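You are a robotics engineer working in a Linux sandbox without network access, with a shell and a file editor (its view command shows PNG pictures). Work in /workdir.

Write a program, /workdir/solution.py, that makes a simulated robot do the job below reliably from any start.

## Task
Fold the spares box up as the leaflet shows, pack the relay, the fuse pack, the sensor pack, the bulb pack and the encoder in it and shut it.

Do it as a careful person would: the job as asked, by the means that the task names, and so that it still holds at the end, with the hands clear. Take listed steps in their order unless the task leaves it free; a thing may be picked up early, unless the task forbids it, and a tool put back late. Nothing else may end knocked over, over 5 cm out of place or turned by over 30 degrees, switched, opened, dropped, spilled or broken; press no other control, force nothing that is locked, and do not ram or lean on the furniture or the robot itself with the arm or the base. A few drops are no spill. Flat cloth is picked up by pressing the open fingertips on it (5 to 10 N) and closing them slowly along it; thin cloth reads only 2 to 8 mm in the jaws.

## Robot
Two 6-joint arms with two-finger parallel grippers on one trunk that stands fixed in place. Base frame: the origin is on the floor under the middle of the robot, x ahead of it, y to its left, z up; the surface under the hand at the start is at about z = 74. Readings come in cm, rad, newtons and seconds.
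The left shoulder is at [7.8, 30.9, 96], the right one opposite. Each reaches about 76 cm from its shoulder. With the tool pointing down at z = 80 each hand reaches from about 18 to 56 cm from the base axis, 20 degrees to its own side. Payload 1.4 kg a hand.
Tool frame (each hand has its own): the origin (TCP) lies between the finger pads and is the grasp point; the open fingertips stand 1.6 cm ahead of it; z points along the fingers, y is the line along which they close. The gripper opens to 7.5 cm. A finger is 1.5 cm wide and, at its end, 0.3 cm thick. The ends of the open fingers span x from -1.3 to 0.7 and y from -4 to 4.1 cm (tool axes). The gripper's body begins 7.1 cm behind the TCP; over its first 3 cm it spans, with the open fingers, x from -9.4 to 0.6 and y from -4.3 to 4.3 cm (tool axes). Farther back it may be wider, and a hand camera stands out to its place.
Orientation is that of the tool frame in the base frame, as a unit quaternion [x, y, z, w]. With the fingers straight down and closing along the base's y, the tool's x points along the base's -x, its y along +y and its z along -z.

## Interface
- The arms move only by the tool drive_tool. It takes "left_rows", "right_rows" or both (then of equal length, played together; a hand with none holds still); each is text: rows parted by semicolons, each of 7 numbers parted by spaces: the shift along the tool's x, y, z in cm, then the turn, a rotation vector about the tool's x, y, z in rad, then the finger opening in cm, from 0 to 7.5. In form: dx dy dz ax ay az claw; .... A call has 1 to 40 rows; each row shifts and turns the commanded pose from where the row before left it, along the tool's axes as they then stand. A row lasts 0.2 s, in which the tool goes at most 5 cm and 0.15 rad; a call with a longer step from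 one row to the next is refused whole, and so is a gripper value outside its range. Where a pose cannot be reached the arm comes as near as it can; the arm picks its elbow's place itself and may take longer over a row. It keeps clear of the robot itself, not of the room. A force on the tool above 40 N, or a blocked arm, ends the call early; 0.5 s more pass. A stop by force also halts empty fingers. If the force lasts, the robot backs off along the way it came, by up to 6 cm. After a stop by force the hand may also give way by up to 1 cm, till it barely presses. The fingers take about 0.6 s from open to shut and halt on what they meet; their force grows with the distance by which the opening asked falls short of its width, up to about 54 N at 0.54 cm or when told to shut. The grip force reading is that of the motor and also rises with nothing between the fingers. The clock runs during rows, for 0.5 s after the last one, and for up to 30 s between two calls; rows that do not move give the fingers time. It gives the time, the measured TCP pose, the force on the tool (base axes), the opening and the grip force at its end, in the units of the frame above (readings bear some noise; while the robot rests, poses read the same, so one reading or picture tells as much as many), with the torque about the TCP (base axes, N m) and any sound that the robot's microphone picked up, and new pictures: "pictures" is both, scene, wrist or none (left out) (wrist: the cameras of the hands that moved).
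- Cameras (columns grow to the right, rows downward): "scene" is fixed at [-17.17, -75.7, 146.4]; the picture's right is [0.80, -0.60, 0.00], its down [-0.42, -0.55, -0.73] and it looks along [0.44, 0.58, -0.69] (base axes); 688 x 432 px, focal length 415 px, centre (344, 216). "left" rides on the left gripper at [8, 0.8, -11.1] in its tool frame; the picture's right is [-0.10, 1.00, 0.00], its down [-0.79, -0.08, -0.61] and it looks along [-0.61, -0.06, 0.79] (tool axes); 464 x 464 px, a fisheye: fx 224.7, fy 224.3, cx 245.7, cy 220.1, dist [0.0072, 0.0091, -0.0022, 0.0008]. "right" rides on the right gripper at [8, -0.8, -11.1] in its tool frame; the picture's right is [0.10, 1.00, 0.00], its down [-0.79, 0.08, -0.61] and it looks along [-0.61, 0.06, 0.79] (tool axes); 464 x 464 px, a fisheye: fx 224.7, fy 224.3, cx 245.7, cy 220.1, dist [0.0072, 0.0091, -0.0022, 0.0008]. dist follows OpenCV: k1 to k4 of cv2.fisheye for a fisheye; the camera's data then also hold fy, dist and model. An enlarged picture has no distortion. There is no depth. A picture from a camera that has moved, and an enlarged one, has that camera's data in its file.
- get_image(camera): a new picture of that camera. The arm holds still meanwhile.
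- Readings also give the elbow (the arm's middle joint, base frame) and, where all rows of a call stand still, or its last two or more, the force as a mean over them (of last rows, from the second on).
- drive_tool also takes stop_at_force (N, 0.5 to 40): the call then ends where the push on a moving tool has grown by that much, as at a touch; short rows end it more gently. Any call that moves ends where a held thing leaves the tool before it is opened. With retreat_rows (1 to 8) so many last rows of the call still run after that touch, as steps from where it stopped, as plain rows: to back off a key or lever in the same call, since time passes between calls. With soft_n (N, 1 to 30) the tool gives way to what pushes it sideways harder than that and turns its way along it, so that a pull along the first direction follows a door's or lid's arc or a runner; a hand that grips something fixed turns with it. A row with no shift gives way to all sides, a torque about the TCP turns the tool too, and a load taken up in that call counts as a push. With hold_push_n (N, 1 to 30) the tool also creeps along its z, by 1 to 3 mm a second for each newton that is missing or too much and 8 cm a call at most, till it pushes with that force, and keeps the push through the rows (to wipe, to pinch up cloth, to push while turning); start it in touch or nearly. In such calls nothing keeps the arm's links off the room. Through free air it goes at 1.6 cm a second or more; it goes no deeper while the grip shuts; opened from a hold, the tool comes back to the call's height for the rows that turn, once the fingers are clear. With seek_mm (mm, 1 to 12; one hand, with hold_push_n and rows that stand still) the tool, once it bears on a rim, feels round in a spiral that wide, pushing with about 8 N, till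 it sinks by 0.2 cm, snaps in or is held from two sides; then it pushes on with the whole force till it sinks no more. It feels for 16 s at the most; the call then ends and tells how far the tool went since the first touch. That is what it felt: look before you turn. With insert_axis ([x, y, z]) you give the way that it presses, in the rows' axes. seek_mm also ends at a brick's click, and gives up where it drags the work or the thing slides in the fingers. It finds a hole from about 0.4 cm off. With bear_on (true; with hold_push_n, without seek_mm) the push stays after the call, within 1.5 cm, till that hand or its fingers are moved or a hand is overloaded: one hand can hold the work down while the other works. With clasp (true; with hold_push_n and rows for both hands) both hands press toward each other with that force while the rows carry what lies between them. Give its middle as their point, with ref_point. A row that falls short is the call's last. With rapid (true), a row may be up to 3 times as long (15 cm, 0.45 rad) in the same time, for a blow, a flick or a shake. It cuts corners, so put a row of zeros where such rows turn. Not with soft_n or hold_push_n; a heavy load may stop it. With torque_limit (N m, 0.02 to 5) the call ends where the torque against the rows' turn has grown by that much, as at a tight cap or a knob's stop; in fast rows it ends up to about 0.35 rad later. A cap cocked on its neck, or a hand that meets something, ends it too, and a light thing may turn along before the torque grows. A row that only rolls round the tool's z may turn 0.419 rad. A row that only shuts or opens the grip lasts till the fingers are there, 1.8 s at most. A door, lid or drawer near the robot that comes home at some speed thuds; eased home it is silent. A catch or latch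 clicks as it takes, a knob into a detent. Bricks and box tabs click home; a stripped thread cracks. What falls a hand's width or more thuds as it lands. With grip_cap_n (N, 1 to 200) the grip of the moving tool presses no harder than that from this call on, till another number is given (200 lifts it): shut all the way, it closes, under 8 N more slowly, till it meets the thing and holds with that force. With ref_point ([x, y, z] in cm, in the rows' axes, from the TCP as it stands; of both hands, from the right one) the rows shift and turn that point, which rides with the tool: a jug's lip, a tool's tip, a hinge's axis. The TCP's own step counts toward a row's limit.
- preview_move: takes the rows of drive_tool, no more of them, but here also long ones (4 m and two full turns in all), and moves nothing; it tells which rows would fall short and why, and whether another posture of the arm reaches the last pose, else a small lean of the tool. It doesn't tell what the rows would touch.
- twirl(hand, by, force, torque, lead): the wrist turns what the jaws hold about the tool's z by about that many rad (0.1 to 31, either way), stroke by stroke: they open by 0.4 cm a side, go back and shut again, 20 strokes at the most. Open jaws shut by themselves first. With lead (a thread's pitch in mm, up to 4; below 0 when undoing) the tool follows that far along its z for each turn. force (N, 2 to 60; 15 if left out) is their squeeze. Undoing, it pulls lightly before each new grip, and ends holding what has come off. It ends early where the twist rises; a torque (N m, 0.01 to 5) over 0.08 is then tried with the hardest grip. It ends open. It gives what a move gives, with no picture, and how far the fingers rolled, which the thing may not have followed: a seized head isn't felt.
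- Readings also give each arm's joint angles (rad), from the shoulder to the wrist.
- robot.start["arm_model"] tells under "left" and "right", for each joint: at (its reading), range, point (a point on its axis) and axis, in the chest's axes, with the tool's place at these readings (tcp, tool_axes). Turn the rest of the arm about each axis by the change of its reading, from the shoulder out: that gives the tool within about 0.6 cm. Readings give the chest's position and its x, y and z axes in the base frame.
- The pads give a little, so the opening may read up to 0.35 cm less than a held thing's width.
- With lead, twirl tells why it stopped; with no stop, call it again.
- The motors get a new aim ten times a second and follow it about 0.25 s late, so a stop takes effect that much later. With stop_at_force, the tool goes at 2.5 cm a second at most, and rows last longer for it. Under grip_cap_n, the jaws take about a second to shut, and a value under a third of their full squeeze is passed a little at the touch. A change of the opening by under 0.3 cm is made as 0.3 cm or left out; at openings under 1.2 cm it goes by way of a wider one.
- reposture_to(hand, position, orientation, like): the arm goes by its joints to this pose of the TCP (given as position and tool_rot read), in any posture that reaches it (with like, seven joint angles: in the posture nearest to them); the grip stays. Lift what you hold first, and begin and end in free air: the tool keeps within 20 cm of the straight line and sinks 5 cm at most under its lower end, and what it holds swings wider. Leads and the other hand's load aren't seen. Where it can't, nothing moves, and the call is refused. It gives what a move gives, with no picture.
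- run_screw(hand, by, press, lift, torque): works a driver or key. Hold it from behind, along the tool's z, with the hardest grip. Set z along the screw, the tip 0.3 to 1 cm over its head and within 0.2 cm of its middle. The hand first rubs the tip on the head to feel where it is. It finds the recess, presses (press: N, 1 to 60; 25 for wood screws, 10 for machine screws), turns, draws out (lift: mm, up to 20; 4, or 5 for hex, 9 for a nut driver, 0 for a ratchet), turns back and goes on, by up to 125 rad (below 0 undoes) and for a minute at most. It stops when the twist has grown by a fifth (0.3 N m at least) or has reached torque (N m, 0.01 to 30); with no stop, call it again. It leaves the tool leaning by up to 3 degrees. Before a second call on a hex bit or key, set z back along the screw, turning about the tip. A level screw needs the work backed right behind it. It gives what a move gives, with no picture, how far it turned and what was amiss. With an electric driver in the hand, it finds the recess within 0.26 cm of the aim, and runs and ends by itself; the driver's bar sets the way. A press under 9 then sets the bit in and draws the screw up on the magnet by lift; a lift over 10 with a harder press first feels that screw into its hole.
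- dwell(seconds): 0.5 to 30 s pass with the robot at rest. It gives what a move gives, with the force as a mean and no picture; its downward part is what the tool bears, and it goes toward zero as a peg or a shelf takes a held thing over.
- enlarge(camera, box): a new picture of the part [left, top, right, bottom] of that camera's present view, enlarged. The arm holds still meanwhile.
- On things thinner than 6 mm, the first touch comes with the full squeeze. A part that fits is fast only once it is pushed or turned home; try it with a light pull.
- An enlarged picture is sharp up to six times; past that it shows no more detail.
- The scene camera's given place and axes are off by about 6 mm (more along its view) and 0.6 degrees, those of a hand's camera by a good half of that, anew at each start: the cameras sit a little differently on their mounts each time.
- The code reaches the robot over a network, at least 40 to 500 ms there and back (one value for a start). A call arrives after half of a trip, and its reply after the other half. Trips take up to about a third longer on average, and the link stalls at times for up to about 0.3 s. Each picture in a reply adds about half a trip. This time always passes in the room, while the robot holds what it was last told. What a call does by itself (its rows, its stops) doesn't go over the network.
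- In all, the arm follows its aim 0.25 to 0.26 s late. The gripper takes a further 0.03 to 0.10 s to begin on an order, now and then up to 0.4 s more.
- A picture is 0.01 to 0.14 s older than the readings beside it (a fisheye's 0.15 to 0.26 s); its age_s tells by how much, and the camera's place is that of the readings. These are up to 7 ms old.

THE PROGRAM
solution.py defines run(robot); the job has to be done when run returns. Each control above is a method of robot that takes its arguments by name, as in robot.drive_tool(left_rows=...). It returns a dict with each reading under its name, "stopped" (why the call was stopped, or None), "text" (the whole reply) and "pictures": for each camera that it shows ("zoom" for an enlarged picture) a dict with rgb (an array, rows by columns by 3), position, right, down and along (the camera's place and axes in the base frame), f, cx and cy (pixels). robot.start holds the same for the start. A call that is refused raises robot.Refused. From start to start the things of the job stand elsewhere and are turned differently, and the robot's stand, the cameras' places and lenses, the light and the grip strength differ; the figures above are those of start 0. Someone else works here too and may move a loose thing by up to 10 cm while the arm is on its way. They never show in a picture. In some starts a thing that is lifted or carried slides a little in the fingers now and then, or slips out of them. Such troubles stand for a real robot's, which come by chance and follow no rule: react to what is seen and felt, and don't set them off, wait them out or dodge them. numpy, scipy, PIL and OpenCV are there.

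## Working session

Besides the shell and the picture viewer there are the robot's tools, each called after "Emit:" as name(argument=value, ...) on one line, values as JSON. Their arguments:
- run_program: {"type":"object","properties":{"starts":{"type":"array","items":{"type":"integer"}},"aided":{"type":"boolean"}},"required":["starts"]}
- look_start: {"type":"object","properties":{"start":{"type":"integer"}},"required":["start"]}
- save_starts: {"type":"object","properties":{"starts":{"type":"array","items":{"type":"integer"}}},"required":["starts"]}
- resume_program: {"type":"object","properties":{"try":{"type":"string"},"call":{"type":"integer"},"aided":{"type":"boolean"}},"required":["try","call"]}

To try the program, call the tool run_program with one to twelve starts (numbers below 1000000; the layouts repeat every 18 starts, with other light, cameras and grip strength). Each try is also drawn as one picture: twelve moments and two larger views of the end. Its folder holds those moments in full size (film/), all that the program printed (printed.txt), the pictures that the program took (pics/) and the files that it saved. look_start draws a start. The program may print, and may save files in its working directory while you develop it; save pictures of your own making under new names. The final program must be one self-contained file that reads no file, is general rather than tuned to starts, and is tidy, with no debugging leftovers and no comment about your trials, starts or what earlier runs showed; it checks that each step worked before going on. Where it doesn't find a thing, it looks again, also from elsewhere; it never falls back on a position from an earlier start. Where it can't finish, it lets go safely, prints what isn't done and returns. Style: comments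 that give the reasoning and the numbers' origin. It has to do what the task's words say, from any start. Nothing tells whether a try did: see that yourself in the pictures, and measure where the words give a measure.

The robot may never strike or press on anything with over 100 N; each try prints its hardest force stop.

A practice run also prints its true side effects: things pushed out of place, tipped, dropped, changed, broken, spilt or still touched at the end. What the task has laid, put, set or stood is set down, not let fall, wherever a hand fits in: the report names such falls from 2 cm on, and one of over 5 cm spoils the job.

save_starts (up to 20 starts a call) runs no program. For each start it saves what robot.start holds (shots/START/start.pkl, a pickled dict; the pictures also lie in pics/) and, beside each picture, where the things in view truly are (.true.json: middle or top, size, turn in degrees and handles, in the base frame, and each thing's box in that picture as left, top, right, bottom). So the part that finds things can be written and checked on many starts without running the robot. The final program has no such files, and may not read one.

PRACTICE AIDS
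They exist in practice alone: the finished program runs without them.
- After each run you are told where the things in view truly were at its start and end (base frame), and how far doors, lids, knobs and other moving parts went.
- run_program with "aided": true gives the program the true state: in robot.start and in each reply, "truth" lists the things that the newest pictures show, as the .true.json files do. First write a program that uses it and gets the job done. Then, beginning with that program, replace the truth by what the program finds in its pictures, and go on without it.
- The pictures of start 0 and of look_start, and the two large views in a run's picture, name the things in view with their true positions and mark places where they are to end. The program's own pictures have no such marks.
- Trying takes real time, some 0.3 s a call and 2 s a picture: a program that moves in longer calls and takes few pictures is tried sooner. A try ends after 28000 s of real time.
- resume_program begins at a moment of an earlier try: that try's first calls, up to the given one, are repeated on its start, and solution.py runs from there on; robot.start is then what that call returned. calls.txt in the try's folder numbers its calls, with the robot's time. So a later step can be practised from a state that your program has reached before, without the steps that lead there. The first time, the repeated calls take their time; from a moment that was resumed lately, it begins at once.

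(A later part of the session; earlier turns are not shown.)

```bash
cd /workdir; cat src/f_hands* src/g_survey*
```

```text
# ---------------------------------------------------------------------------------------------------- moving
# Where an idle hand waits (joint angles): folded up high on its own side, pointing down and away from the work.
PARKED = {"left": np.array([.5, -.2, 1.7, 1.2, 0, 0]), "right": np.array([-.9, -.2, 1.7, 1.2, 0, 0])}


class Hands:
    """Drives the arms, by aims for their joints, and keeps them off the room, the box and each other."""

    def __init__(self, robot):
        self.robot, self.now = robot, dict(robot.start)
        self.arm = {h: Arm(robot.start, h) for h in HANDS}
        self.aim = {h: self.joints(h) for h in HANDS}
        self.claw = {h: OPEN for h in HANDS}
        self.bias = {h: np.zeros(6) for h in HANDS}      # how far the joints rest short of their aims
        self.adrift = set(HANDS)                         # hands whose aim is known only roughly, as after a stop
        self.room = self.box = None

    def joints(self, h):
        return self.arm[h].joints(self.now[h + "_joint angles"])

    def pose(self, h):
        return self.arm[h].true_pose(self.joints(h))

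    def opening(self, h):
        return self.now[h + "_opening"]

    def state(self, h):
        return self.joints(h), self.claw[h]

    def play(self, h, postures, claws=None, lead=0, step=4.0, still=0, again=False, **options):
        """Goes through the postures, with the aim `lead` beyond each, by at most `step` cm a row. Returns why the
        robot stopped short, if it did."""
        arm, aims = self.arm[h], np.reshape(postures + lead, (-1, 6))
        claws = np.broadcast_to(np.clip(self.claw[h] if claws is None else claws, 0, OPEN), len(aims))
        path = [np.r_[self.aim[h], self.claw[h]]]
        for goal in np.c_[np.clip(aims, arm.low + .02, arm.high - .02), claws]:
            T = arm.read_pose(np.linspace(path[-1], goal, 11)[:, :6])
            D = inv(T[:-1]) @ T[1:]
            rows = 10 * max(norm(D[:, :3, 3]).max() / step, norm(rotvec(D[:, :3, :3])).max() / min(.14, step * .06))
            path += list(np.linspace(path[-1], goal, int(rows) + 2)[1:])
        path = np.array(path + path[-1:] * still)
        pictures = options.pop("pictures", "none")
        for first in range(0, len(path) - 1, 40):
            part = path[first:first + 41]
            T = arm.read_pose(part[:, :6])
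            D = inv(T[:-1]) @ T[1:]
            rows = ";".join(" ".join("%.6f" % v for v in row) for row in np.c_[D[:, :3, 3], rotvec(D[:, :3, :3]), part[1:, 6]])
            self.now.update(self.robot.drive_tool(**{h + "_rows": rows}, **options,
                                                  pictures=pictures if first + 41 >= len(path) else "none"))
            self.aim[h], self.claw[h] = part[-1, :6], part[-1, 6]
            if self.now["stopped"] or "out of reach" in self.now["text"]:
                # After a stop the robot's aim is where the hand stands; short of a pose, it still has its lead.
                self.aim[h] = self.joints(h) + (0 if self.now["stopped"] else np.broadcast_to(lead, aims.shape)[-1])
                self.adrift.add(h)
                why = self.now["stopped"] or "out of reach"
                if self.now["stopped"] and not again:
                    # The same goes for the other hand, which so loses its push if it is holding the box down.
                    other, aim = OTHER[h], self.aim[OTHER[h]]
                    self.aim[other] = self.joints(other)
                    self.adrift.add(other)
                    if norm(aim - self.aim[other]) > .1:
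                        self.play(other, aim, step=1.2, again=True)
                return why
        return None

    def follow(self, h, poses, claws=None, push=None, **options):
        """Goes through true tool poses. `push` is (force, point of the tool) for the hand to bear on something."""
        q = self.arm[h].solve(np.asarray(poses))
        return self.play(h, q, claws, self.bias[h] + (self.arm[h].give(q, *push) if push else 0), **options)

    def glide(self, h, T, claw=None, **options):
        """Goes to T in a straight line."""
        here = self.pose(h)
        t = np.linspace(0, 1, int(norm(T[:3, 3] - here[:3, 3]) / 2.5) + 2)[1:]
        return self.follow(h, blend(here, T, t), claw, **options)

    def settle(self, h, T, claw=None, within=.25, tries=2, **options):
        """Goes to T in free air, and aims off by what sag and friction leave, till the fingertips are there."""
        stopped = self.glide(h, T, claw, **options)
        for _ in range(tries):
            if stopped or norm(apply(self.pose(h), TIP) - apply(T, TIP)) < within:
                break
            self.bias[h] = np.clip(self.bias[h] + self.arm[h].solve(T) - self.joints(h), -.06, .06)
            stopped = self.follow(h, T)
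        return stopped

    def resync(self, h):
        """Rows are steps from the robot's own aim, so in free air that aim is set anew wherever it may differ from ours."""
        if h in self.adrift:
            aim = self.joints(h)
            self.now.update(self.robot.reposture_to(hand=h, position=self.now[h + "_position"], orientation=self.now[h + "_tool_rot"]))
            self.aim[h] = aim
            self.adrift.discard(h)

    def wait(self, seconds):
        for _ in range(int(np.ceil(seconds / 30)) * (seconds > .5)):
            self.now.update(self.robot.dwell(seconds=float(seconds / np.ceil(seconds / 30))))

    def grip(self, h, claw, force=200):
        self.play(h, self.aim[h], claw, still=1, grip_cap_n=force)
        return self.opening(h)

    def clearance(self, h, q, opening, cloud=None, other=None, tips=True):
        """The least gap (cm) between the arm at each posture and the table, the room, `cloud` and the other arm
        (`other`: its posture and opening). Without `tips`, the fingers' ends may touch the table."""
        c, r = self.arm[h].balls(q, opening)
        counts = np.where(tips | (np.arange(len(r)) >= TIPS), 0, np.inf)
        gap = np.minimum(self.room.gap(c), c[..., 2] - TABLE + counts)
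        if cloud is not None and len(cloud):
            gap = np.minimum(gap, cKDTree(cloud).query(c)[0])
        if other is not None:
            c2, r2 = self.arm[OTHER[h]].balls(*other)
            gap = np.minimum(gap, (norm(c[..., None, :] - c2) - r2).min(-1) - 1)
        return (gap - r).min(-1)

    def route(self, h, goal, claw):
        """A way through the joints' space: straight if that is free, else over ever higher ends."""
        arm, start = self.arm[h], self.joints(h)
        lifted = lambda q, by: np.clip(arm.solve(raised(arm.true_pose(q), by)), arm.low + .08, arm.high - .08)
        gap = lambda q: self.clearance(h, q, max(claw, self.claw[h]), self.box.cloud(), self.state(OTHER[h]))
        ways = [[goal]] + [[lifted(start, a), lifted(goal, b), goal] for a in (4, 9, 15) for b in (4, 9, 15)]
        ways += [[lifted(start, 9), via, lifted(goal, 9), goal] for via in (PARKED[h], np.r_[goal[0], PARKED[h][1:5], goal[5]])]
        best, worst = None, -np.inf
        for way in ways:
            q = np.vstack([np.linspace(a, b, 16) for a, b in zip([start] + way, way)])
            # Near its ends a way can't be freer than they are; from there it should gain room quickly, up to 3 cm.
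            tip = apply(arm.read_pose(q), TIP)
            ends = gap(np.array([start, goal]))
            wanted = np.minimum(3, np.minimum(ends[0] + .2 * norm(tip - tip[0]), ends[1] + .2 * norm(tip - tip[-1])))
            short = (gap(q) - wanted).min()
            if short > worst:
                best, worst = way, short
            if worst > -.3:
                break
        return best, worst > -2 and ends[1] > -.3

    def travel(self, h, goal, claw=None, **options):
        """Takes the hand through free air to these joint angles."""
        claw = self.claw[h] if claw is None else claw
        self.resync(h)
        way, free = self.route(h, goal, claw)
        if not free and norm(self.joints(OTHER[h]) - PARKED[OTHER[h]]) > .3:
            self.park(OTHER[h])
            way, free = self.route(h, goal, claw)
        if not free:
            raise Failed("no free way for the %s hand" % h)
        stopped = self.play(h, np.array(way), claw, self.bias[h], step=4.8, **options)
        if stopped:
            raise Failed("the %s hand was stopped on its way: %s" % (h, stopped))
        if norm(self.joints(h) - self.aim[h]) > .12:
            self.adrift.add(h)
            raise Failed("the %s hand did not get to its place %s" % (h, np.degrees(self.joints(h) - self.aim[h])))

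    def park(self, h):
        if norm(self.joints(h) - PARKED[h]) > .15:
            self.travel(h, PARKED[h])

    def picture(self, h):
        """The hand's view. Its picture is up to 0.26 s older than the readings, so the arm must have come to rest."""
        self.play(h, self.aim[h], pictures="wrist")
        return self.view(h)

    def view(self, camera):
        view = View(self.now["pictures"][camera], self.arm[camera].camera(self.joints(camera)) if camera in HANDS else None)
        for h in set(HANDS) - {camera}:
            centres, radii = self.arm[h].balls(self.joints(h), self.claw[h])
            view.hide(centres[-8:], radii[-8:] + 2.5)
        return view

    def viewpoints(self, h, points, near, far, count=3000):
        """Postures at which the hand's camera has these points well in view, from `near` to `far` cm off."""
        arm, random = self.arm[h], np.random.default_rng(0)
        along = unit(np.c_[random.uniform(-1.3, 1.3, (count, 2)), -np.ones(count)])
        R = frame(along, random.normal(size=(count, 3)))
        eye = points.mean(0) - along * random.uniform(near, far, (count, 1))
        # The fingers hide the picture's lower middle, so the points are put 12 degrees above its centre.
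        q = arm.solve(pose(R @ turn(X, -12), eye) @ inv(arm.mount))
        q = q[arm.room(q) > 8]
        q = q[self.clearance(h, q, OPEN, self.box.cloud(), self.state(OTHER[h])) > 5]
        d = unit(apply(inv(arm.camera(q))[:, None], points))
        return q, ((abs(d[..., :2]).max(-1) < sin(50)) & (d[..., 2] > .4) & (d[..., 1] < .35)).mean(1)


# ---------------------------------------------------------------------------------------------------- the survey
STIFF = np.full(len(NAMES), .01)       # a spread for creases that are known to be flat


def calibrate(arms, blank, shots):
    """Fits both arms' calibrations and the flat blank's place to the edge points of all shots (hand, joints, view,
    points). Returns the blank and how many pixels each shot's points miss it by."""
    def misses(x):
        arms["left"].cal, arms["right"].cal = x[:48].reshape(2, 24) * Arm.SPREAD
        base = blank.moved(*x[48:]).base
        return [((view.pixel(apply(base, flat), arms[h].camera(q)) - seen) * n).sum(1) for h, q, view, (_, flat, n, seen) in shots]

    # As in refine(), a point counts as good to 2 pixels. The blank may shift by some 2 cm against the scene's picture.
    x = least_squares(lambda x: np.r_[np.concatenate(misses(x)) / 2, x[:48], x[48:] / [2, 2, 4]],
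                      np.r_[arms["left"].cal / Arm.SPREAD, arms["right"].cal / Arm.SPREAD, 0, 0, 0], max_nfev=6).x
    rest = [np.sqrt(np.mean(m ** 2)) for m in misses(x)]
    for h, q, view, _ in shots:
        view.T = arms[h].camera(q)
    return blank.moved(*x[48:]), rest


def flat_on_table(box):
    return Box(pose(turn(Z, heading(box.base)), [*box.base[:2, 3], TABLE + CARD / 2]), box.angles)


def survey(hands):
    """Finds the blank, and uses it as a chart on which each arm learns where its hand truly is: the motors' readings
    are off by up to 6 degrees. The same pictures then give the map of the table. Returns those pictures."""
    first = [hands.view(camera) for camera in ("scene", *HANDS)]
    blank, score = find_blank(first)
    if score < 300:
        raise Failed("the blank is not in sight")
    hands.box = flat_on_table(refine(first[0], search(first[0], blank, 3, {}), 1, STIFF)[0])
    hands.room = Room(first[:1], hands.box)
    shots = []
    for h in ("right", "left"):
        hands.park(OTHER[h])
        places, share = hands.viewpoints(h, apply(hands.box.base, RIM[::10] * (1, 1 if h == "right" else .6, 1)) +
                                         (h == "left") * 10 * Y, 24, 45, 8000)
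        places = places[share > .8]
        if len(places) < 8:
            raise Failed("the %s hand can't get a view of the blank" % h)
        # Eight postures as unlike each other as can be, visited in the order of the hand's roll.
        chosen = [places[0]]
        for _ in range(7):
            chosen.append(places[norm((places[:, None] - chosen) * [2, 2, 2, 1.5, 1.5, 1]).min(1).argmax()])
        for q in sorted(chosen, key=lambda q: q[5]):
            hands.travel(h, q)
            view = hands.picture(h)
            _, points, bad = refine(view, search(view, hands.box, 4, {}), 3, STIFF, (20, 12, 8, 5, 3))
            if points and len(points[0]) > 60 + bad:
                shots.append((h, hands.joints(h), view, points))
                hands.box, rest = calibrate(hands.arm, hands.box, shots)
                hands.room = Room(first[:1] + [shot[2] for shot in shots], hands.box)
                continue
            if True:
                print(h, "bad", points and len(points[0]), bad)
    return [shot[2] for shot in shots]
```

```bash
cd /workdir; cat src/h_ways*
```

```text
# ---------------------------------------------------------------------------------------------------- ways to work
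FRONT = ["front", "top", "inner", "right tab", "left tab"]
ROLLED = FRONT + ["right front ear", "left front ear"]


class Way:
    """One way to do a step: the hand, and its key poses and openings in the box's frame. The hand has to keep off the
    box but for the panels in `ignores`, and bears with `force` on the points in `stands`, which need the table under
    them."""
    cost, force, stands, ignores = 0.0, 0.0, np.zeros((1, 3)), []
    sweeps = []                        # angles that the creases pass, at which the box must not meet the hand that holds it


def combinations(kind, *fixed, **choices):
    return [kind(*fixed, **dict(zip(choices, values))) for values in itertools.product(*choices.values())]


def crease(name, station):
    """A frame on a crease: x out along the flat panel, y along the crease, z up."""
    k = NAMES.index(name)
    out = np.cross(Z, AXIS[k])
    return pose(np.column_stack([out, np.cross(Z, out), Z]), PIVOT[k] + abs(AXIS[k]) * station)


class Astride(Way):
    """A hand astride a crease, closing across it. `sign` says which way round the hand is, and `lean` how far it
    leans along the crease. A positive tilt raises the outer finger."""

    def __init__(self, name, hand, station, sign, lean):
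        self.name, self.hand, self.station, self.sign, self.lean = name, hand, station, sign, lean
        self.frame = crease(name, station)
        self.cost = abs(lean) / 30

    def finger(self, opening, side):
        """The tip of the outer (1) or inner (-1) finger, in the tool frame."""
        return TIP + np.asarray(side * self.sign * opening / 2)[..., None] * Y

    def at(self, tilt, opening, x, z, side=-1):
        """The pose with that finger's tip at (x, z) of the crease's frame."""
        R = turn(Y, -np.asarray(tilt, float)) @ turn(X, self.lean) @ frame(-Z, self.sign * Y)
        place = np.asarray(x)[..., None] * X + (np.asarray(z)[..., None] + .5 * abs(sin(self.lean))) * Z
        return self.frame @ placed(R, place, self.finger(np.asarray(opening, float), side))


class Fold(Astride):
    """One finger pins the card inside the crease, the other works the flap from outside, up to a tilt of `tilt`."""
    force = 28.0
    GAP = .6                           # between the outer pad and the flap's edge, for the hand to come down

    def __init__(self, box, name, hand, station, sign, lean, tilt):
        super().__init__(name, hand, station, sign, lean)
        k = NAMES.index(name)
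        x = np.arange(3, 6, .02)
        self.length = x[_inside(k, apply(self.frame, x[:, None] * X)) > 0].max()
        self.angle = box[name]
        self.inset = min(5.6, OPEN - self.GAP - self.length * max(cos(self.angle), 0))
        self.tilt, self.cost = tilt, self.cost + (42 - tilt) / 15
        self.openings = np.array([OPEN, OPEN, 3, OPEN])
        self.poses = self.at([-2, -2, tilt, tilt], self.openings, -self.inset, [self.length * sin(self.angle) + 2.5, .15, .15, .15])
        self.stands = apply(self.frame, [[-self.inset, 0, 0], [0, 0, 0]])
        self.ignores = [n for n, own in zip(NAMES, CARRIES[k]) if own]


class Hold(Astride):
    """A grip on both faces of a standing side wall: to draw the box over the table, or to hold it down with that wall upright."""

    def __init__(self, name, hand, station, sign, lean, force=0.0):
        super().__init__(name, hand, station, sign, lean)
        self.openings, self.force = np.array([5, 5, 0]), force
        self.poses = self.at(0, 0, np.array([.8, .8, 0]), [7, 2.2, 2.2])
        self.ignores, self.stands = [name], apply(self.frame, [[-1, 0, 0]]) * (force > 0)


def slanted(hands, hand, point, lean, side, roll):
    """A rotation, in the box's frame, for a hand over this point of the box: leaning out from the arm's foot and to
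    one side, and rolled from the middle of its wrist's range."""
    base = hands.box.base
    out = unit((apply(base, point) - hands.arm[hand].foot) * [1, 1, 0])
    return base[:3, :3].T @ turn(out, side) @ turn(np.cross(out, Z), lean) @ frame(-Z, -out) @ turn(Z, roll)


SLANTS = dict(lean=[-15, 0, 15, 30, 42], side=[-32, -16, 0, 16, 32], roll=[-90, -45, 0, 45, 90])


class Press(Way):
    """Shut fingers that pin the flat card to the table while the other hand works."""

    def __init__(self, hands, near, force, hand, spot, lean, side, roll):
        self.hand, self.force, self.stands, self.openings = hand, force, np.array([spot]), np.zeros(2)
        self.ignores = ROLLED if spot[2] > 1 else []
        self.poses = placed(slanted(hands, hand, self.stands[0], lean, side, roll), self.stands + [[0, 0, 7], [0, 0, .3]], TIP)
        # The nearer to the work, the less the box tends to turn about the fingers.
        self.cost = norm(self.stands[0] - near) / 8 + np.hypot(lean, side) / 40


class Seat(Way):
    """Shut fingers press on the top of the rolled wall, with the 1.5 cm of their ends across it."""
    name, force, ignores = "top", 24.0, ROLLED

    def __init__(self, hand, station, sign, lean):
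        self.hand, self.stands, self.openings, self.cost = hand, np.array([[station, -7.7, 4.95]]), np.zeros(2), abs(lean) / 20
        self.frame = crease("front", station)  # dbg
        self.finger = lambda o, s: TIP  # dbg
        self.poses = placed(turn(Y, lean) @ frame(-Z, sign * Y), self.stands + [[0, 0, 5], [0, 0, 0]], Poke.END)


class Poke(Way):
    """Shut fingers push an ear round while the other hand holds the box. They lean back so that only their tips
    touch it, low down: a push at its top would tip the side wall in and jam the ear on the card under it, or later
    bend the wall out. `facing` is the angle from the push to the tool's x at first; the hand follows a share of the turn."""
    RADIUS, HEIGHT = 4.3, 1.7
    END = TIP - .3 * X                 # the middle of the shut fingers' end, which is 1.5 by 0.6 cm

    def __init__(self, name, hand, facing, share):
        self.name, self.hand, self.ignores = name, hand, [name]
        mirror = np.r_[np.sign(OUTLINE[NAMES.index(name)].mean(0)), 1]
        way = lambda deg: (cos(deg)[:, None] * Y - sin(deg)[:, None] * X) * mirror
        self.angles = e = np.arange(-27, 142, 3.0)
        self.ahead, off = way(e + 90), facing + (share - 1) * e
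        # Over their last 3.2 cm the fingers widen by 1.3 cm on their backs and by 1.9 cm on the side of the tool's -x.
        lean = 5 + atan(np.hypot(1.3 * sin(off), 1.9 * np.minimum(cos(off), 0)), 3.2)
        R = turn(np.cross(self.ahead, Z), lean) @ frame(-Z, way(e + 90 + off))
        clear = CARD / 2 + np.hypot(.75 * cos(off), .3 * sin(off))
        self.path = placed(R, [9.85, 7.82, self.HEIGHT] * mirror + self.RADIUS * way(e) - clear[:, None] * self.ahead, self.END)
        self.claws, self.points = 0 * e, np.tile(self.END, (len(e), 1))
        self.pushes = np.interp(e, [-8, 15, 141], [0, 1, 2.5])[:, None] * self.ahead
        keys = self.path[np.searchsorted(e, [-27, 0, 30, 63, 100, 141])]
        self.poses = np.concatenate([raised(keys[:1], 6), keys, raised(keys[3:4], 6)])
        self.openings, self.cost = np.zeros(len(self.poses)), lean.mean() / 25


def bearing(deg):
    """Unit vectors in a crease's frame, at these angles up from the flat panel."""
    return np.stack([cos(deg), 0 * cos(deg), sin(deg)], -1)


def strip(wall, top, up, bend, out):
    """The point `out` cm along the panel beyond a wall and its top, with the wall at `up` and the rest bent by `bend`."""
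    return wall * bearing(up) + top * bearing(up + bend / 2) + np.asarray(out)[..., None] * bearing(up + bend)


class Lift(Astride):
    """A fingertip presses on the far edge of the flat front strip and takes it up by friction, so that the crease keeps
    enough of a bend for a finger to get under it."""
    REACH, ANGLE = 10.14, 54
    TILT = -8                          # keeps the inner finger 1 cm over the card
    ignores = FRONT

    def __init__(self, hand, station, sign, lean):
        super().__init__("front", hand, station, sign, lean)
        a = np.r_[0, 0, 0, np.linspace(0, self.ANGLE, 10)]
        r = self.REACH + np.r_[1.2, .5, 0, np.zeros(10)]
        self.path = self.at(self.TILT, OPEN, r * cos(a), r * sin(a) - .2, 1)
        self.pushes = rotate(self.frame, np.r_[-1, -2, -2, 0, np.full(9, 2)][:, None] * bearing(a + 90) -
                             np.r_[0, 2, np.full(11, 5.5)][:, None] * bearing(a))
        away = self.at(self.TILT, OPEN, self.REACH + 2, [self.REACH * sin(self.ANGLE) + 1], 1)
        self.poses = np.concatenate([raised(self.path[:1], 7), self.path[[0, 8, -1]], away])
        self.openings, self.stands = np.full(5, OPEN), apply(self.frame, [[self.REACH + 1, 0, 0], [0, 0, 0]])


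class Roll(Astride):
    """A fingertip gets behind the lifted front strip, pushes it up till the wall stands, and bends the inner wall over
    and down. The other finger then meets it from outside the front wall."""
    WALL, TOP, INNER, LEVER = 4.79, .68, 4.67, 3.2
    ignores, sweeps = FRONT, [{"front": 90, "top": half, "inner": half} for half in (15, 30, 45, 60)]

    def __init__(self, box, hand, station, sign, lean, tilt):
        super().__init__("front", hand, station, sign, lean)
        first = np.clip(box["top"] + box["inner"], 0, 150)
        edge = strip(self.WALL, self.TOP, box["front"], first, self.INNER)
        # Under a straight strip the tip begins 2 cm below the edge, which rides on the finger's back till the tip takes over.
        rise = np.arange(3.0, 90, 3)
        below = strip(self.WALL, self.TOP, rise, first, self.LEVER)[:, 2] - edge[2]
        rise = rise[(rise > box["front"] - 6) & (first + rise > 60) | (below > -2) & (first < 30)]
        self.angles = bend = np.r_[first + 0 * rise, np.linspace(first, 180, int((180 - first) / 3) + 1)]
        up = np.r_[rise, np.full(len(bend) - len(rise), 90)]
        tips = strip(self.WALL, self.TOP, up, bend, self.LEVER) + .3 * bearing(up + np.minimum(bend, 120) - 90)
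        tilts = np.maximum(np.interp(bend, [0, 60, 90, 160], [tilt, -42, -30, 0]) + up - 90, tilt)
        # The outer fingertip stays 1 cm below the front wall's top, and off the wall unless it is needed to push it up:
        # the robot stops whenever a grip is made and lost again.
        claws = np.maximum((np.where(up < 90, .15, 1) - (tips * bearing(up - 90)).sum(1)) / np.maximum(sin(up - tilts), .3),
                           ((tips * bearing(up)).sum(1) - 3.8) / np.maximum(-cos(up - tilts), .1))
        self.claws = np.clip(claws, 0, np.where(bend > 90, OPEN, np.clip((tips[:, 2] - 2.5) / sin(-tilt), 0, OPEN)))
        self.path, self.points = self.at(tilts, self.claws, tips[:, 0], tips[:, 2]), self.finger(self.claws, -1)
        self.ahead, self.bent = rotate(self.frame, bearing(up + bend + 90)), len(rise)
        inward, down = (np.interp(bend, [0, 15, 45, 90, 135, 180], f) for f in ([1.5, 3.5, 2.5, 0, -2, -4], [0, 0, 1, 5, 6, 3]))
        self.pushes = rotate(self.frame, -np.c_[inward, 0 * bend, down])
        start = tips[0] + 1.5 * bearing(max(up[0] + first, 90) - 90)
        claw = min(self.claws[0] + 2.5 * (first > 60), OPEN)
        entry = self.at(tilts[0], claw, max(edge[0] + 2, start[0]), np.array([max(edge[2], start[2]) + 3, start[2]]))
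        keys = np.r_[0, self.bent // 2, np.linspace(self.bent, len(bend) - 1, 5).astype(int)]
        self.poses, self.openings = np.concatenate([entry, self.path[keys]]), np.r_[claw, claw, self.claws[keys]]
        self.cost += (50 + tilt) / 20


class Raise(Hold):
    """A grip on the lid's flap or one of its wings, which swings the lid and the back wall up as one piece."""
    ANGLE = 50

    def __init__(self, box, name, hand, station, sign, lean):
        super().__init__(name, hand, station + 22 * (name != "flap"), sign, lean)
        swing = lambda deg: about(PIVOT[NAMES.index("back")], X, deg)
        self.angles = np.arange(self.ANGLE, box["back"], -1.5)[::-1]
        self.path, self.claws, self.points = swing(self.angles) @ self.poses[2], 0 * self.angles, np.tile(TIP, (len(self.angles), 1))
        # A slight pull along the lid keeps its own crease straight.
        self.ahead, self.pushes = rotate(swing(self.angles), Z), rotate(swing(self.angles), [0, 2, 3])
        self.rest = swing(.6 * (self.ANGLE - 14)) @ self.poses[2]
        self.poses = np.concatenate([inv(box.base) @ box.panels()[NAMES.index("lid")] @ self.poses, self.path[[len(self.path) // 2, -1]]])
        self.openings = np.r_[self.openings, 0, 0]


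class Shut(Astride):
    """The outer finger gets under the raised lid, pushes it up and bends it over the box. The inner finger comes down
    before the flap and holds it in while it passes the front wall, which it would else hit unless folded by 98 degrees."""
    WALL, LID = 4.84, 15.32
    ignores, sweeps = NAMES, [{"back": 90, "lid": lid} for lid in (30, 45, 55, 65)]

    def __init__(self, box, hand, station, sign, lean, tilt):
        super().__init__("back", hand, station, sign, lean)
        first = np.clip(box["lid"], 0, 54)
        rise = np.arange(np.clip(box["back"], 0, 84) - 3, 90, 3)
        self.angles = bend = np.r_[first + 0 * rise, np.arange(90, first, -1.5)[::-1]]
        up = np.r_[rise, np.full(len(bend) - len(rise), 90)]
        edge, slope = strip(self.WALL, 0, up, bend, self.LID), up + bend
        # The lid's edge rides on the finger's pad till the lid is the steeper of the two.
        tips = edge - np.interp(slope, [50, 90], [2.2, 4.8])[:, None] * bearing(np.maximum(slope, 90 + tilt)) + .2 * bearing(slope - 90)
        # Between 62 and 78 degrees the inner fingertip holds the flap at 112 degrees, 2 cm from its crease.
        span = tips - edge - 2 * bearing(slope + 112) - .15 * bearing(slope + 22)
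        tucks = np.interp(bend, [50, 60, 79, 85], [0, 1, 1, 0])
        tilts = np.where(up < 90, tilt, np.interp(bend, [0, 35, 50, 85], [tilt, max(tilt, -34), -20, -10]) * (1 - tucks) + tucks * atan(span[:, 2], span[:, 0]))
        self.claws = OPEN + np.interp(bend, [59, 66, 79, 82], [0, 1, 1, 0]) * (norm(span) - OPEN)
        self.path, self.points = self.at(tilts, self.claws, tips[:, 0], tips[:, 2], 1), self.finger(self.claws, 1)
        self.ahead, self.bent = rotate(self.frame, bearing(slope + 90)), len(rise)
        self.pushes = 2 * self.ahead
        entry = raised(self.path[:1], -.5) @ pose(p=[[0, 0, -9], [0, 0, -2]])
        keys = np.r_[0, self.bent // 2, self.bent, np.searchsorted(bend, [40, 56, 66, 78, 90])]
        self.poses, self.openings = np.concatenate([entry, self.path[keys]]), np.r_[OPEN, OPEN, self.claws[keys]]
        self.cost += (50 + tilt) / 20
```

```bash
cd /workdir; cat src/i_plan*
```

```text
SETTING = 10                           # s; a crease keeps 55 % of a bend at once, and 64 % if it is held this long


class Job:
    def __init__(self, robot):
        self.hands = Hands(robot)

    @property
    def box(self):
        return self.hands.box

    # ------------------------------------------------------------------------------------------------ planning
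    def costs(self, ways, bases):
        """[way, place of the box]: low for a plain way with the joints far from their stops and near where they are;
        infinite if it is out of reach or would bear on air."""
        table = np.full((len(ways), len(bases)), np.inf)
        for row, way in zip(table, ways):
            arm = self.hands.arm[way.hand]
            fit = np.flatnonzero(lookup(self.hands.room.inland, apply(bases[:, None], way.stands)).min(1) > 1)
            fit = fit[arm.room(arm.solve(bases[fit] @ way.poses[1])) > 4]
            q = arm.solve(bases[fit, None] @ way.poses)
            room = arm.room(q).min(1)
            row[fit] = np.where(room > 4, way.cost + 8 / np.maximum(room, 4) + .2 * norm(q[:, 0] - self.hands.joints(way.hand)), np.inf)
        return table

    def postures(self, way, base):
        """The way's postures and openings, and its aims too: the robot keeps those off itself, and a push puts them
        some cm aside."""
        arm = self.hands.arm[way.hand]
        q = arm.solve(base @ way.poses)
        return np.vstack([q, q + arm.give(q, -way.force * Z, TIP)]), np.tile(way.openings, 2)

    def gap(self, way, base):
        """The least room that a way leaves to the room, the box and the joints' stops."""
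        arm, (q, openings) = self.hands.arm[way.hand], self.postures(way, base)
        cloud = Box(base, self.box.angles).cloud(way.ignores)
        centres, radii = arm.balls(q, openings)
        return min((to_platform(centres) - radii).min() - 1, (np.minimum(q - arm.low, arm.high - q).min() - .02) * 20,
                   self.hands.clearance(way.hand, q[:len(q) // 2], way.openings, cloud[cloud[:, 2] > TABLE + .6], tips=False).min())

    def mate(self, way, holders, costs, base):
        """The cheapest holder that keeps 1.5 cm from the working arm, and off the panels that it moves. Holders that
        don't fit at this place at all get an infinite cost."""
        arm, fit = self.hands.arm[OTHER[way.hand]], [k for k in np.argsort(costs) if costs[k] < np.inf and holders[k].hand != way.hand]
        centres, radii = self.hands.arm[way.hand].balls(*self.postures(way, base))
        centres, radii = centres.reshape(-1, 3), np.tile(radii + 1.5, len(centres))
        gap = lambda c, r, centres, radii: (cdist(c.reshape(-1, 3), centres) - radii).min(1).reshape(c.shape[:-1]) - r
        still = [n for n, moves in zip(NAMES, CARRIES[NAMES.index(way.name)]) if not moves]
        swept = np.vstack([Box(base, self.box.angles).bent(angles).cloud(still) for angles in way.sweeps] + [np.zeros(3)])
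        for first in range(0, len(fit), 100):
            some = np.array(fit[first:first + 100])
            c, r = arm.balls(arm.solve(base @ np.array([holders[k].poses[-1] for k in some])), 0)
            free = gap(c, r, centres, radii).min(1) > 0
            for k in some[free][gap(c[free], r, swept, 0).min(1) > 0][:12]:
                if self.gap(holders[k], base) < .3:
                    costs[k] = np.inf
                elif gap(*arm.balls(*self.postures(holders[k], base)), centres, radii).min() > 0:
                    return holders[k]
        return None

    def choose(self, ways, holders, bases, effort=0):
        """The best way, with a way for the other hand to hold the box if `holders` are given, and the box's place."""
        cost, second = self.costs(ways, bases) + effort, self.costs(holders, bases)
        for row, way in zip(cost, ways if holders else []):
            row += second[[w.hand != way.hand for w in holders]].min(0, initial=np.inf)
        budget = 2000
        while budget > 0 and np.isfinite(cost).any():
            w, b = np.unravel_index(cost.argmin(), cost.shape)
            cost[w, b], budget = np.inf, budget - 1
            cost[w] += .05                 # so that one hopeless way, or place, doesn't use up all the tries
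            cost[:, b] += .02
            if self.gap(ways[w], bases[b]) > .3:
                holder = holders and self.mate(ways[w], holders, second[:, b], bases[b])
                if holder or not holders:
                    return ways[w], holder, bases[b]
                budget -= 20
                cost[w] += .15
        return None

    def places(self):
        """Where the box can be drawn to by a standing wall: the places, the effort and the grip for each."""
        room, box = self.hands.room, self.box
        grips = self.grips()
        grips = [g for g, c in zip(grips, self.costs(grips, box.base[None])) if np.isfinite(c) and self.gap(g, box.base) > .3]
        if not grips:
            return None
        steps = np.array(list(itertools.product(range(-16, 17, 2), range(-16, 17, 2), range(-48, 49, 8))), float)
        moved = lambda d: pose(turn(Z, heading(box.base) + d[:, 2]), box.base[:3, 3] + d * [1, 1, 0])
        rim = apply(inv(box.base) @ box.panels()[RIM_PANEL[::3]], RIM[::3])
        # The box keeps 1 cm from everything on its way, and its weight stays well on the table.
        least = min(1, room.gap(apply(box.base, rim)).min())
        for point in (np.zeros(3), box.cloud().mean(0) @ box.base[:3, :3] + inv(box.base)[:3, 3]):
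            steps = steps[lookup(room.inland, apply(moved(steps), point)) > 4]
        for part in (1, .75, .5, .25):
            steps = steps[room.gap(apply(moved(part * steps)[:, None], rim)).min(1) >= least - (part < 1) * .5]
        cost = np.maximum(self.costs(grips, moved(steps)), self.costs(grips, moved(steps / 2))) + self.costs(grips, box.base[None])
        effort = norm(steps * [1, 1, .3]) / 10 + .2 * cost.min(0)
        return moved(steps), effort, [grips[k] for k in cost.argmin(0)]

    def plan(self, ways, holders=lambda: [], worst=3.0):
        """A way for the step, after drawing the box to a better place if it can't be done well where it is."""
        for _ in range(3):
            found = self.choose(ways(), holders(), self.box.base[None])
            cost = self.costs(found[:1], self.box.base[None])[0, 0] if found else np.inf
            places = self.places() if cost > worst else None
            better = places and self.choose(ways(), holders(), *places[:2])
            if not better or self.costs(better[:1], better[2][None])[0, 0] > cost - 1:
                break
            self.draw(places[2][norm(places[0] - better[2]).sum(1).argmin()], better[2])
        else:
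            found = self.choose(ways(), holders(), self.box.base[None])
        return found and found[:2]

    # ------------------------------------------------------------------------------------------------ looking
    def look(self, h, ranges={}, slack=1.0):
        """Corrects the box's place, and the angles of the named creases within their ranges, from the hand's picture."""
        view = self.hands.picture(h)
        spread = np.array([20 if n in ranges else .01 if self.box[n] == 0 else 2 for n in NAMES])
        box, points, bad = refine(view, search(view, self.box, slack, ranges), .1, spread)
        good = points is not None and len(points[0]) > 25 + bad
        if good:
            self.hands.box = box
        return good

    def approach(self, way, claw):
        """Takes the hand to the first pose of its way, and looks from there."""
        hands, h = self.hands, way.hand
        goal = hands.arm[h].solve(self.box.base @ way.poses[0])
        hands.park(OTHER[h])
        far = norm(goal - hands.joints(h)) > .35
        hands.travel(h, goal, claw, grip_cap_n=200)
        if far:
            self.look(h)

    def bear(self, h, T, point, force):
        """Sets the hand down on the card before it pushes: the aim for a push lies well to one side of the spot."""
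        # The force is reckoned from the motors, so friction and a fast ramp can take it to the robot's limit of 40 N.
        for share in (1, .8, .65):
            if not self.hands.follow(h, [T] * 4, push=(-np.array([2, 2, .6 * force, force])[:, None] * share * Z, point), step=1.2):
                return force * share
        raise Failed("the %s hand can't bear on the card" % h)

    def grasp(self, way):
        """Comes down astride a wall and shuts on it. Tells whether the card is between the fingers."""
        self.hands.settle(way.hand, self.box.base @ way.poses[1])
        self.hands.follow(way.hand, self.box.base @ blend(way.poses[1], way.poses[2], [.3, .6, 1, 1]), [3.5, 2, 0, 0], still=2)
        return .1 < self.hands.opening(way.hand) < .6

    def draw(self, way, goal):
        """Draws the box to `goal` by one of its walls, held 0.4 cm high so that the hand can't press it on the table."""
        hands, h = self.hands, way.hand
        print("draw", way.name, h, way.station, way.sign, way.lean, goal[:2, 3], "%.0f" % heading(goal))  # dbg
        self.approach(way, 5)
        base = self.box.base
        if self.grasp(way):
            hands.follow(h, raised(blend(base, goal, np.linspace(0, 1, 7)) @ way.poses[2], .4), step=1.5)
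            hands.settle(h, goal @ way.poses[2])
            base = hands.pose(h) @ inv(way.poses[2])
        hands.box = flat_on_table(Box(base, self.box.angles))
        hands.follow(h, self.box.base @ way.poses[[2, 1, 0]], [1.5, 5, 5], step=2.5)
        self.look(h, slack=3)

    def pins(self, near, spots, force=22):
        return combinations(Press, self.hands, near, force, hand=HANDS, spot=spots, **SLANTS)

    def both(self, ways, holders):
        """Plans a step for two hands, brings them to their places, and holds the box down with one of them."""
        hands = self.hands
        found = self.plan(ways, holders)
        if not found:
            raise Failed("no way to get both hands to the " + ways()[0].name)
        way, holder = found
        print(type(way).__name__, way.name, way.hand, "cost %.1f" % way.cost, "holder", holder.stands[0], "%.1f" % holder.cost)  # dbg
        for w in (holder, way):
            hands.travel(w.hand, hands.arm[w.hand].solve(self.box.base @ w.poses[0]), w.openings[0], grip_cap_n=200)
        if isinstance(holder, Hold):
            self.grasp(holder)
            self.bear(holder.hand, self.box.base @ holder.poses[2], TIP, holder.force)
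        else:
            hands.settle(holder.hand, self.box.base @ raised(holder.poses[1], 1), within=.4)
            self.bear(holder.hand, self.box.base @ raised(holder.poses[1], -.5), TIP, holder.force)
        self.look(way.hand, slack=1.5)
        return way, holder

    def let_go(self, holder):
        self.hands.follow(holder.hand, self.box.base @ holder.poses[::-1], holder.openings[::-1], step=3)

    def shove(self, way, first, last, stride, most, **options):
        """Pushes along the way's path against a crease. The arm yields by about 1 cm for every 2 N, so it goes by
        strides, and after each the push is corrected by what the fingertip is off. Returns how far the tip has got."""
        hands, h, base = self.hands, way.hand, self.box.base
        tips = apply(base @ way.path, way.points)
        goal, reached, forward, aside = first, first, 0.0, np.zeros(3)
        for _ in range(3 * (last - first) // stride + 4):
            part = np.r_[goal + 3:min(reached + stride, last):3, max(goal, min(reached + stride, last))]
            goal, ahead = part[-1], rotate(base, way.ahead[part])
            push = rotate(base, way.pushes[part]) + forward * ahead + aside
            stopped = hands.follow(h, base @ way.path[part], way.claws[part], (push, way.points[part]), step=1.5, **options)
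            if stopped and "held thing" not in stopped:
                return None
            tip = apply(hands.pose(h), way.points[goal])
            reached = max(reached, norm(tips[:goal + 1] - tip).argmin())
            lag, off = (tips[goal] - tip) @ ahead[-1], tips[reached] - tip
            off -= off @ ahead[-1] * ahead[-1]
            forward, aside = np.clip(forward + 1.2 * lag, -5, most), np.clip(aside + off, -4, 4)
            print("    goal %.0f at %.0f lag %.1f off" % (way.angles[goal], way.angles[reached], lag), (tip - tips[goal]) @ base[:3, :3], "fw %.1f op %.1f g%.0f" % (forward, hands.opening(h), hands.now[h + "_gripper_force"]), end="")  # dbg
            hands.robot.say()  # dbg
            if goal == last and lag < .3:
                break
        return reached

    # ------------------------------------------------------------------------------------------------ folding
    def pin(self, way, tilt, opening, claw=None, force=26, on=-1, **options):
        """Tilts and closes the hand while its inner finger pins the card where it is."""
        tilt, opening = np.broadcast_arrays(np.atleast_1d(tilt), opening)
        # With both tips down the push is shared; it passes to the inner one as the outer one rises.
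        point = way.finger(opening, np.interp(tilt, [-2, 3], [-.6, -1]) + on + 1)
        return self.hands.follow(way.hand, self.box.base @ way.at(tilt, opening, -way.inset, -.4), opening if claw is None else claw,
                                 (-force * Z, point), step=1.2, **options)

    def fold_once(self, way, last):
        hands, h, L, d, angle = self.hands, way.hand, way.length, way.inset, way.angle
        self.approach(way, OPEN)
        hands.settle(h, self.box.base @ way.at(-2, OPEN, -d, 1), within=.15)
        level = -2 if angle < 10 else 0
        self.bear(h, self.box.base @ way.at(level, OPEN, -d, -.4), way.finger(OPEN, -.6), 26)
        if angle < SLIDES:
            touch = d + L * cos(angle)
            self.pin(way, level, touch + .1, still=1)
            self.pin(way, level, touch, touch - 1, still=3, grip_cap_n=CAP)
            d = np.clip(hands.opening(h) + .1 - L * cos(angle), d - .6, d + .6)
            a = np.arange(angle + 4, 100, 4)
            x, z, up = L * cos(a) + d, L * sin(a) - .15, L * sin(angle) - .15
            opening = np.sqrt(x * x + z * z - up * up)
            tilt = atan(z, x) - atan(up, opening)
            keep = (tilt < way.tilt) & (a < 75)
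            tilt, opening = tilt[keep], opening[keep]
            stopped = self.pin(way, tilt, opening, opening - .9, force=24)
            hands.wait(3 * (not stopped))
        else:
            reach = min(L - 1.3, (d * sin(way.tilt) - .1) / sin(140 - way.tilt))
            a = np.linspace(80, last, 10)
            r = np.interp(a, [80, 130], [1, reach])
            x, z = r * cos(a) + .3 * sin(a) + d, r * sin(a) - .3 * cos(a) - .15
            level = np.arange(OPEN, d + .9, -.5)
            tilt, opening = np.minimum(np.r_[0 * level, atan(z, x)], way.tilt), np.r_[level, np.maximum(np.hypot(x, z), 1.3)]
            stopped = self.pin(way, tilt, opening, on=np.interp(np.r_[0 * level, a], [135, 165], [-1, -.55]), grip_cap_n=15, still=1)
            hands.wait(SETTING * (not stopped))
        # Open with a light hold on the card, and draw back along the fingers.
        M = inv(self.box.base @ way.frame) @ hands.pose(h)
        tilt = atan(M[0, 2], -M[2, 2])
        if stopped:
            hands.play(h, hands.aim[h], OPEN, still=2)
        else:
            self.pin(way, tilt, np.linspace(hands.opening(h), OPEN, 4)[1:], force=10)
        out = self.box.base @ way.at(tilt, OPEN, -way.inset, .15) @ pose(p=-3 * Z)
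        hover = self.box.base @ way.at([tilt / 2, -2], OPEN, -way.inset, [7, 7.5])
        hands.follow(h, [out, *hover], OPEN)
        self.look(h, {way.name: (0, 114)}, 3 if stopped else 1.5)

    def fold(self, name, enough, last):
        stations = [19, 21, 23, 25] if "wing" in name else [-5, -2.5, 0, 2.5, 5]
        for _ in range(6):
            if self.box[name] >= enough:
                break
            found = self.plan(lambda: combinations(Fold, self.box, name, hand=HANDS, station=stations, sign=[1, -1],
                                                   lean=[-30, -15, 0, 15, 30], tilt=[42, 35, 28]))
            if not found:
                return
            way = found[0]
            print("Fold", name, way.hand, way.station, way.sign, way.lean, way.tilt, 'inset %.2f' % way.inset)  # dbg
            self.fold_once(way, last)

    def poke(self, name):
        hands = self.hands
        corner = 8 * np.r_[np.sign(OUTLINE[NAMES.index(name)].mean(0)), 0]
        way, holder = self.both(lambda: combinations(Poke, name, hand=HANDS, facing=range(-150, 181, 30), share=[1, .66, .33, 0]),
                                lambda: self.pins(corner / 3, [(x, y, .15) for x in (-4, 0, 4) for y in (-4, 0, 4)]))
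        h, base = way.hand, self.box.base
        hands.settle(h, base @ way.path[0])
        if self.shove(way, 0, len(way.path) - 1, 12, 8, pictures="wrist"):
            hands.wait(SETTING)
        back = np.flatnonzero(way.angles >= 63)[::-3]
        hands.follow(h, base @ way.path[back], push=(rotate(base, way.pushes[back]) * np.linspace(.6, 0, len(back))[:, None], way.END), step=2)
        hands.follow(h, base @ way.poses[-1])
        self.look(h, {name: (0, 111), NAMES[PARENT[NAMES.index(name)]]: (66, 93)})
        self.let_go(holder)

    # ------------------------------------------------------------------------------------------------ the front
    def grips(self, force=0.0, walls=("right side", "left side")):
        return combinations(Hold, name=[n for n in walls if self.box[n] > 50], hand=HANDS, station=[-3, 0, 3], sign=[1, -1],
                            lean=[-25, 0, 25], force=[force])

    def straighten(self, name):
        """A crease's friction holds a wall anywhere within some 7 degrees; after a pinch it stands at the upper end."""
        found = self.plan(lambda: self.grips(walls=[name]))
        if found:
            self.approach(found[0], 5)
            self.grasp(found[0])
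            self.let_go(found[0])
            self.look(found[0].hand, {name: (66, 93)}, 2)

    def lift(self):
        hands = self.hands
        way, holder = self.both(lambda: combinations(Lift, **ASTRIDE), lambda: self.pins(Y, [(x, y, .15) for x in (-3, 0, 3) for y in (1, 3)], 24))
        h, base = way.hand, self.box.base
        hands.settle(h, base @ raised(way.path[0], .8), within=.2)
        if not hands.follow(h, base @ way.path, push=(rotate(base, way.pushes), way.finger(OPEN, 1)), step=1, pictures="wrist"):
            self.tell(way, "lifted")  # dbg
            hands.wait(4)
        hands.follow(h, base @ way.poses[[3, 4]], step=2)
        self.look(h, {"front": (0, 60), "top": (0, 30)})
        self.let_go(holder)

    def push_up(self, way):
        h, base, rise = way.hand, self.box.base, slice(0, way.bent + 1, 3)
        self.hands.settle(h, base @ way.poses[1], within=.3)
        self.hands.follow(h, base @ way.path[rise], way.claws[rise], (1.5 * rotate(base, way.ahead[rise]), TIP), step=1.5, pictures="both")
        self.tell(way, "up")  # dbg

    def roll(self):
        """The front ears stop the front wall at upright only if a side wall stands true, so the other hand grips one."""
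        hands = self.hands
        way, holder = self.both(lambda: combinations(Roll, self.box, **ASTRIDE, tilt=[-50, -42, -34]), lambda: self.grips(18))
        h, base = way.hand, self.box.base
        self.push_up(way)
        reached = self.shove(way, way.bent, len(way.path) - 7, 7, 12, pictures="both")
        if reached and way.angles[reached] > 145:
            # The tabs meet the base 20 degrees early. Tilted outward, the inner pad draws the wall up and over; a light
            # grip then slides to the wall's foot, and tilting back draws the tabs down into their slots.
            for tilt, height, down, grip in ((-8, 1.6, 0, 200), (-6, .8, 18, 10), (-6, .8, 14, 40), (10, .8, 14, 40), (0, .8, 0, 30)):
                hands.follow(h, base @ way.at(tilt, 0, -.34, height), 0, (3 * base[:3, 1] - down * Z, TIP), still=3, grip_cap_n=grip, pictures="wrist")
                self.tell(way, "squeeze %d %.1f %d %d" % (tilt, height, down, grip))  # dbg
        hands.follow(h, hands.pose(h), 5, still=3)
        hands.follow(h, raised(hands.pose(h), 10), grip_cap_n=200)
        view = hands.picture(h)
        self.tell(way, "free")  # dbg
        done = search(view, self.box.bent({n: 90 for n in FRONT[:3] + ["right side", "left side", "right front ear", "left front ear"]}), .5, {})
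        sprung = search(view, self.box.bent({"front": 52, "top": 50, "inner": 40}), .5, {"inner": (-40, 90), "front": (20, 66)})
        print("   rolled? %.0f sprung %.0f" % (view.agreement(done, True), view.agreement(sprung, True)), sprung.angles[1:4])  # dbg
        hands.box = max(done, sprung, key=lambda box: view.agreement(box, True))
        self.let_go(holder)
        self.look(h)

    def seat(self):
        """Presses on the rolled wall's top till its tabs are home."""
        hands = self.hands
        found = self.plan(lambda: combinations(Seat, hand=HANDS, station=[-4, 0, 4], sign=[1, -1], lean=[-20, 0, 20]))
        if not found:
            raise Failed("no way to press on the front wall")
        way = found[0]
        self.approach(way, 0)
        hands.settle(way.hand, self.box.base @ raised(way.poses[1], 1), within=.2)
        for force in (8, 16, 24):
            hands.follow(way.hand, [self.box.base @ raised(way.poses[1], -.3)] * 2, push=(-force * Z, TIP), step=1.2, pictures="wrist")
            self.tell(way, "seat %d" % force)  # dbg
        self.let_go(way)
        self.look(way.hand)

    # ------------------------------------------------------------------------------------------------ the lid
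    def on_front(self):
        return self.pins(4.9 * Z - 7.8 * Y, [(x, -7.82, 4.95) for x in (-7.5, -4, 0, 4, 7.5)], 12)

    def raise_lid(self):
        hands = self.hands
        way, holder = self.both(lambda: combinations(Raise, self.box, name=["flap", "right wing", "left wing"], **ASTRIDE), self.on_front)
        h, base = way.hand, self.box.base
        if self.grasp(way):
            self.shove(way, 0, len(way.path) - 1, 12, 8, pictures="both")
            hands.wait(SETTING / 2)
            hands.follow(h, base @ way.rest, step=1.5)
        here = hands.pose(h)
        hands.follow(h, [here, here, here @ pose(p=-7 * Z)], [3, 5, 5], step=2)
        self.look(h, {"back": (0, 45)})
        self.let_go(holder)

    def shut(self):
        hands = self.hands
        way, holder = self.both(lambda: combinations(Shut, self.box, **dict(ASTRIDE, station=[-4, 0, 4]), tilt=[-42, -34, -26]), self.on_front)
        h, base = way.hand, self.box.base
        self.push_up(way)
        middle = np.searchsorted(way.angles, 54)
        self.shove(way, way.bent, middle, 12, 4, pictures="both")
        self.shove(way, middle, len(way.path) - 1, 4, 8, pictures="both")
        hands.follow(h, base @ way.path[-1], None, (-12 * Z, way.points[-1]), still=3, pictures="both")
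        self.tell(way, "pressed")  # dbg
        hands.wait(SETTING)
        hands.follow(h, raised(base @ way.path[-1], 8), pictures="both")
        self.tell(way, "free")  # dbg
        hands.wait(10)
        hands.follow(h, raised(base @ way.path[-1], 12), pictures="both")
        self.tell(way, "later")  # dbg
        self.let_go(holder)
        hands.wait(20)
        hands.follow(h, raised(base @ way.path[-1], 13), pictures="both")
        self.tell(way, "alone")  # dbg


SLIDES, CAP = 27, 12
ASTRIDE = dict(hand=HANDS, station=[-2, 0, 2], sign=[1, -1], lean=[-30, -15, 0, 15, 30])
```

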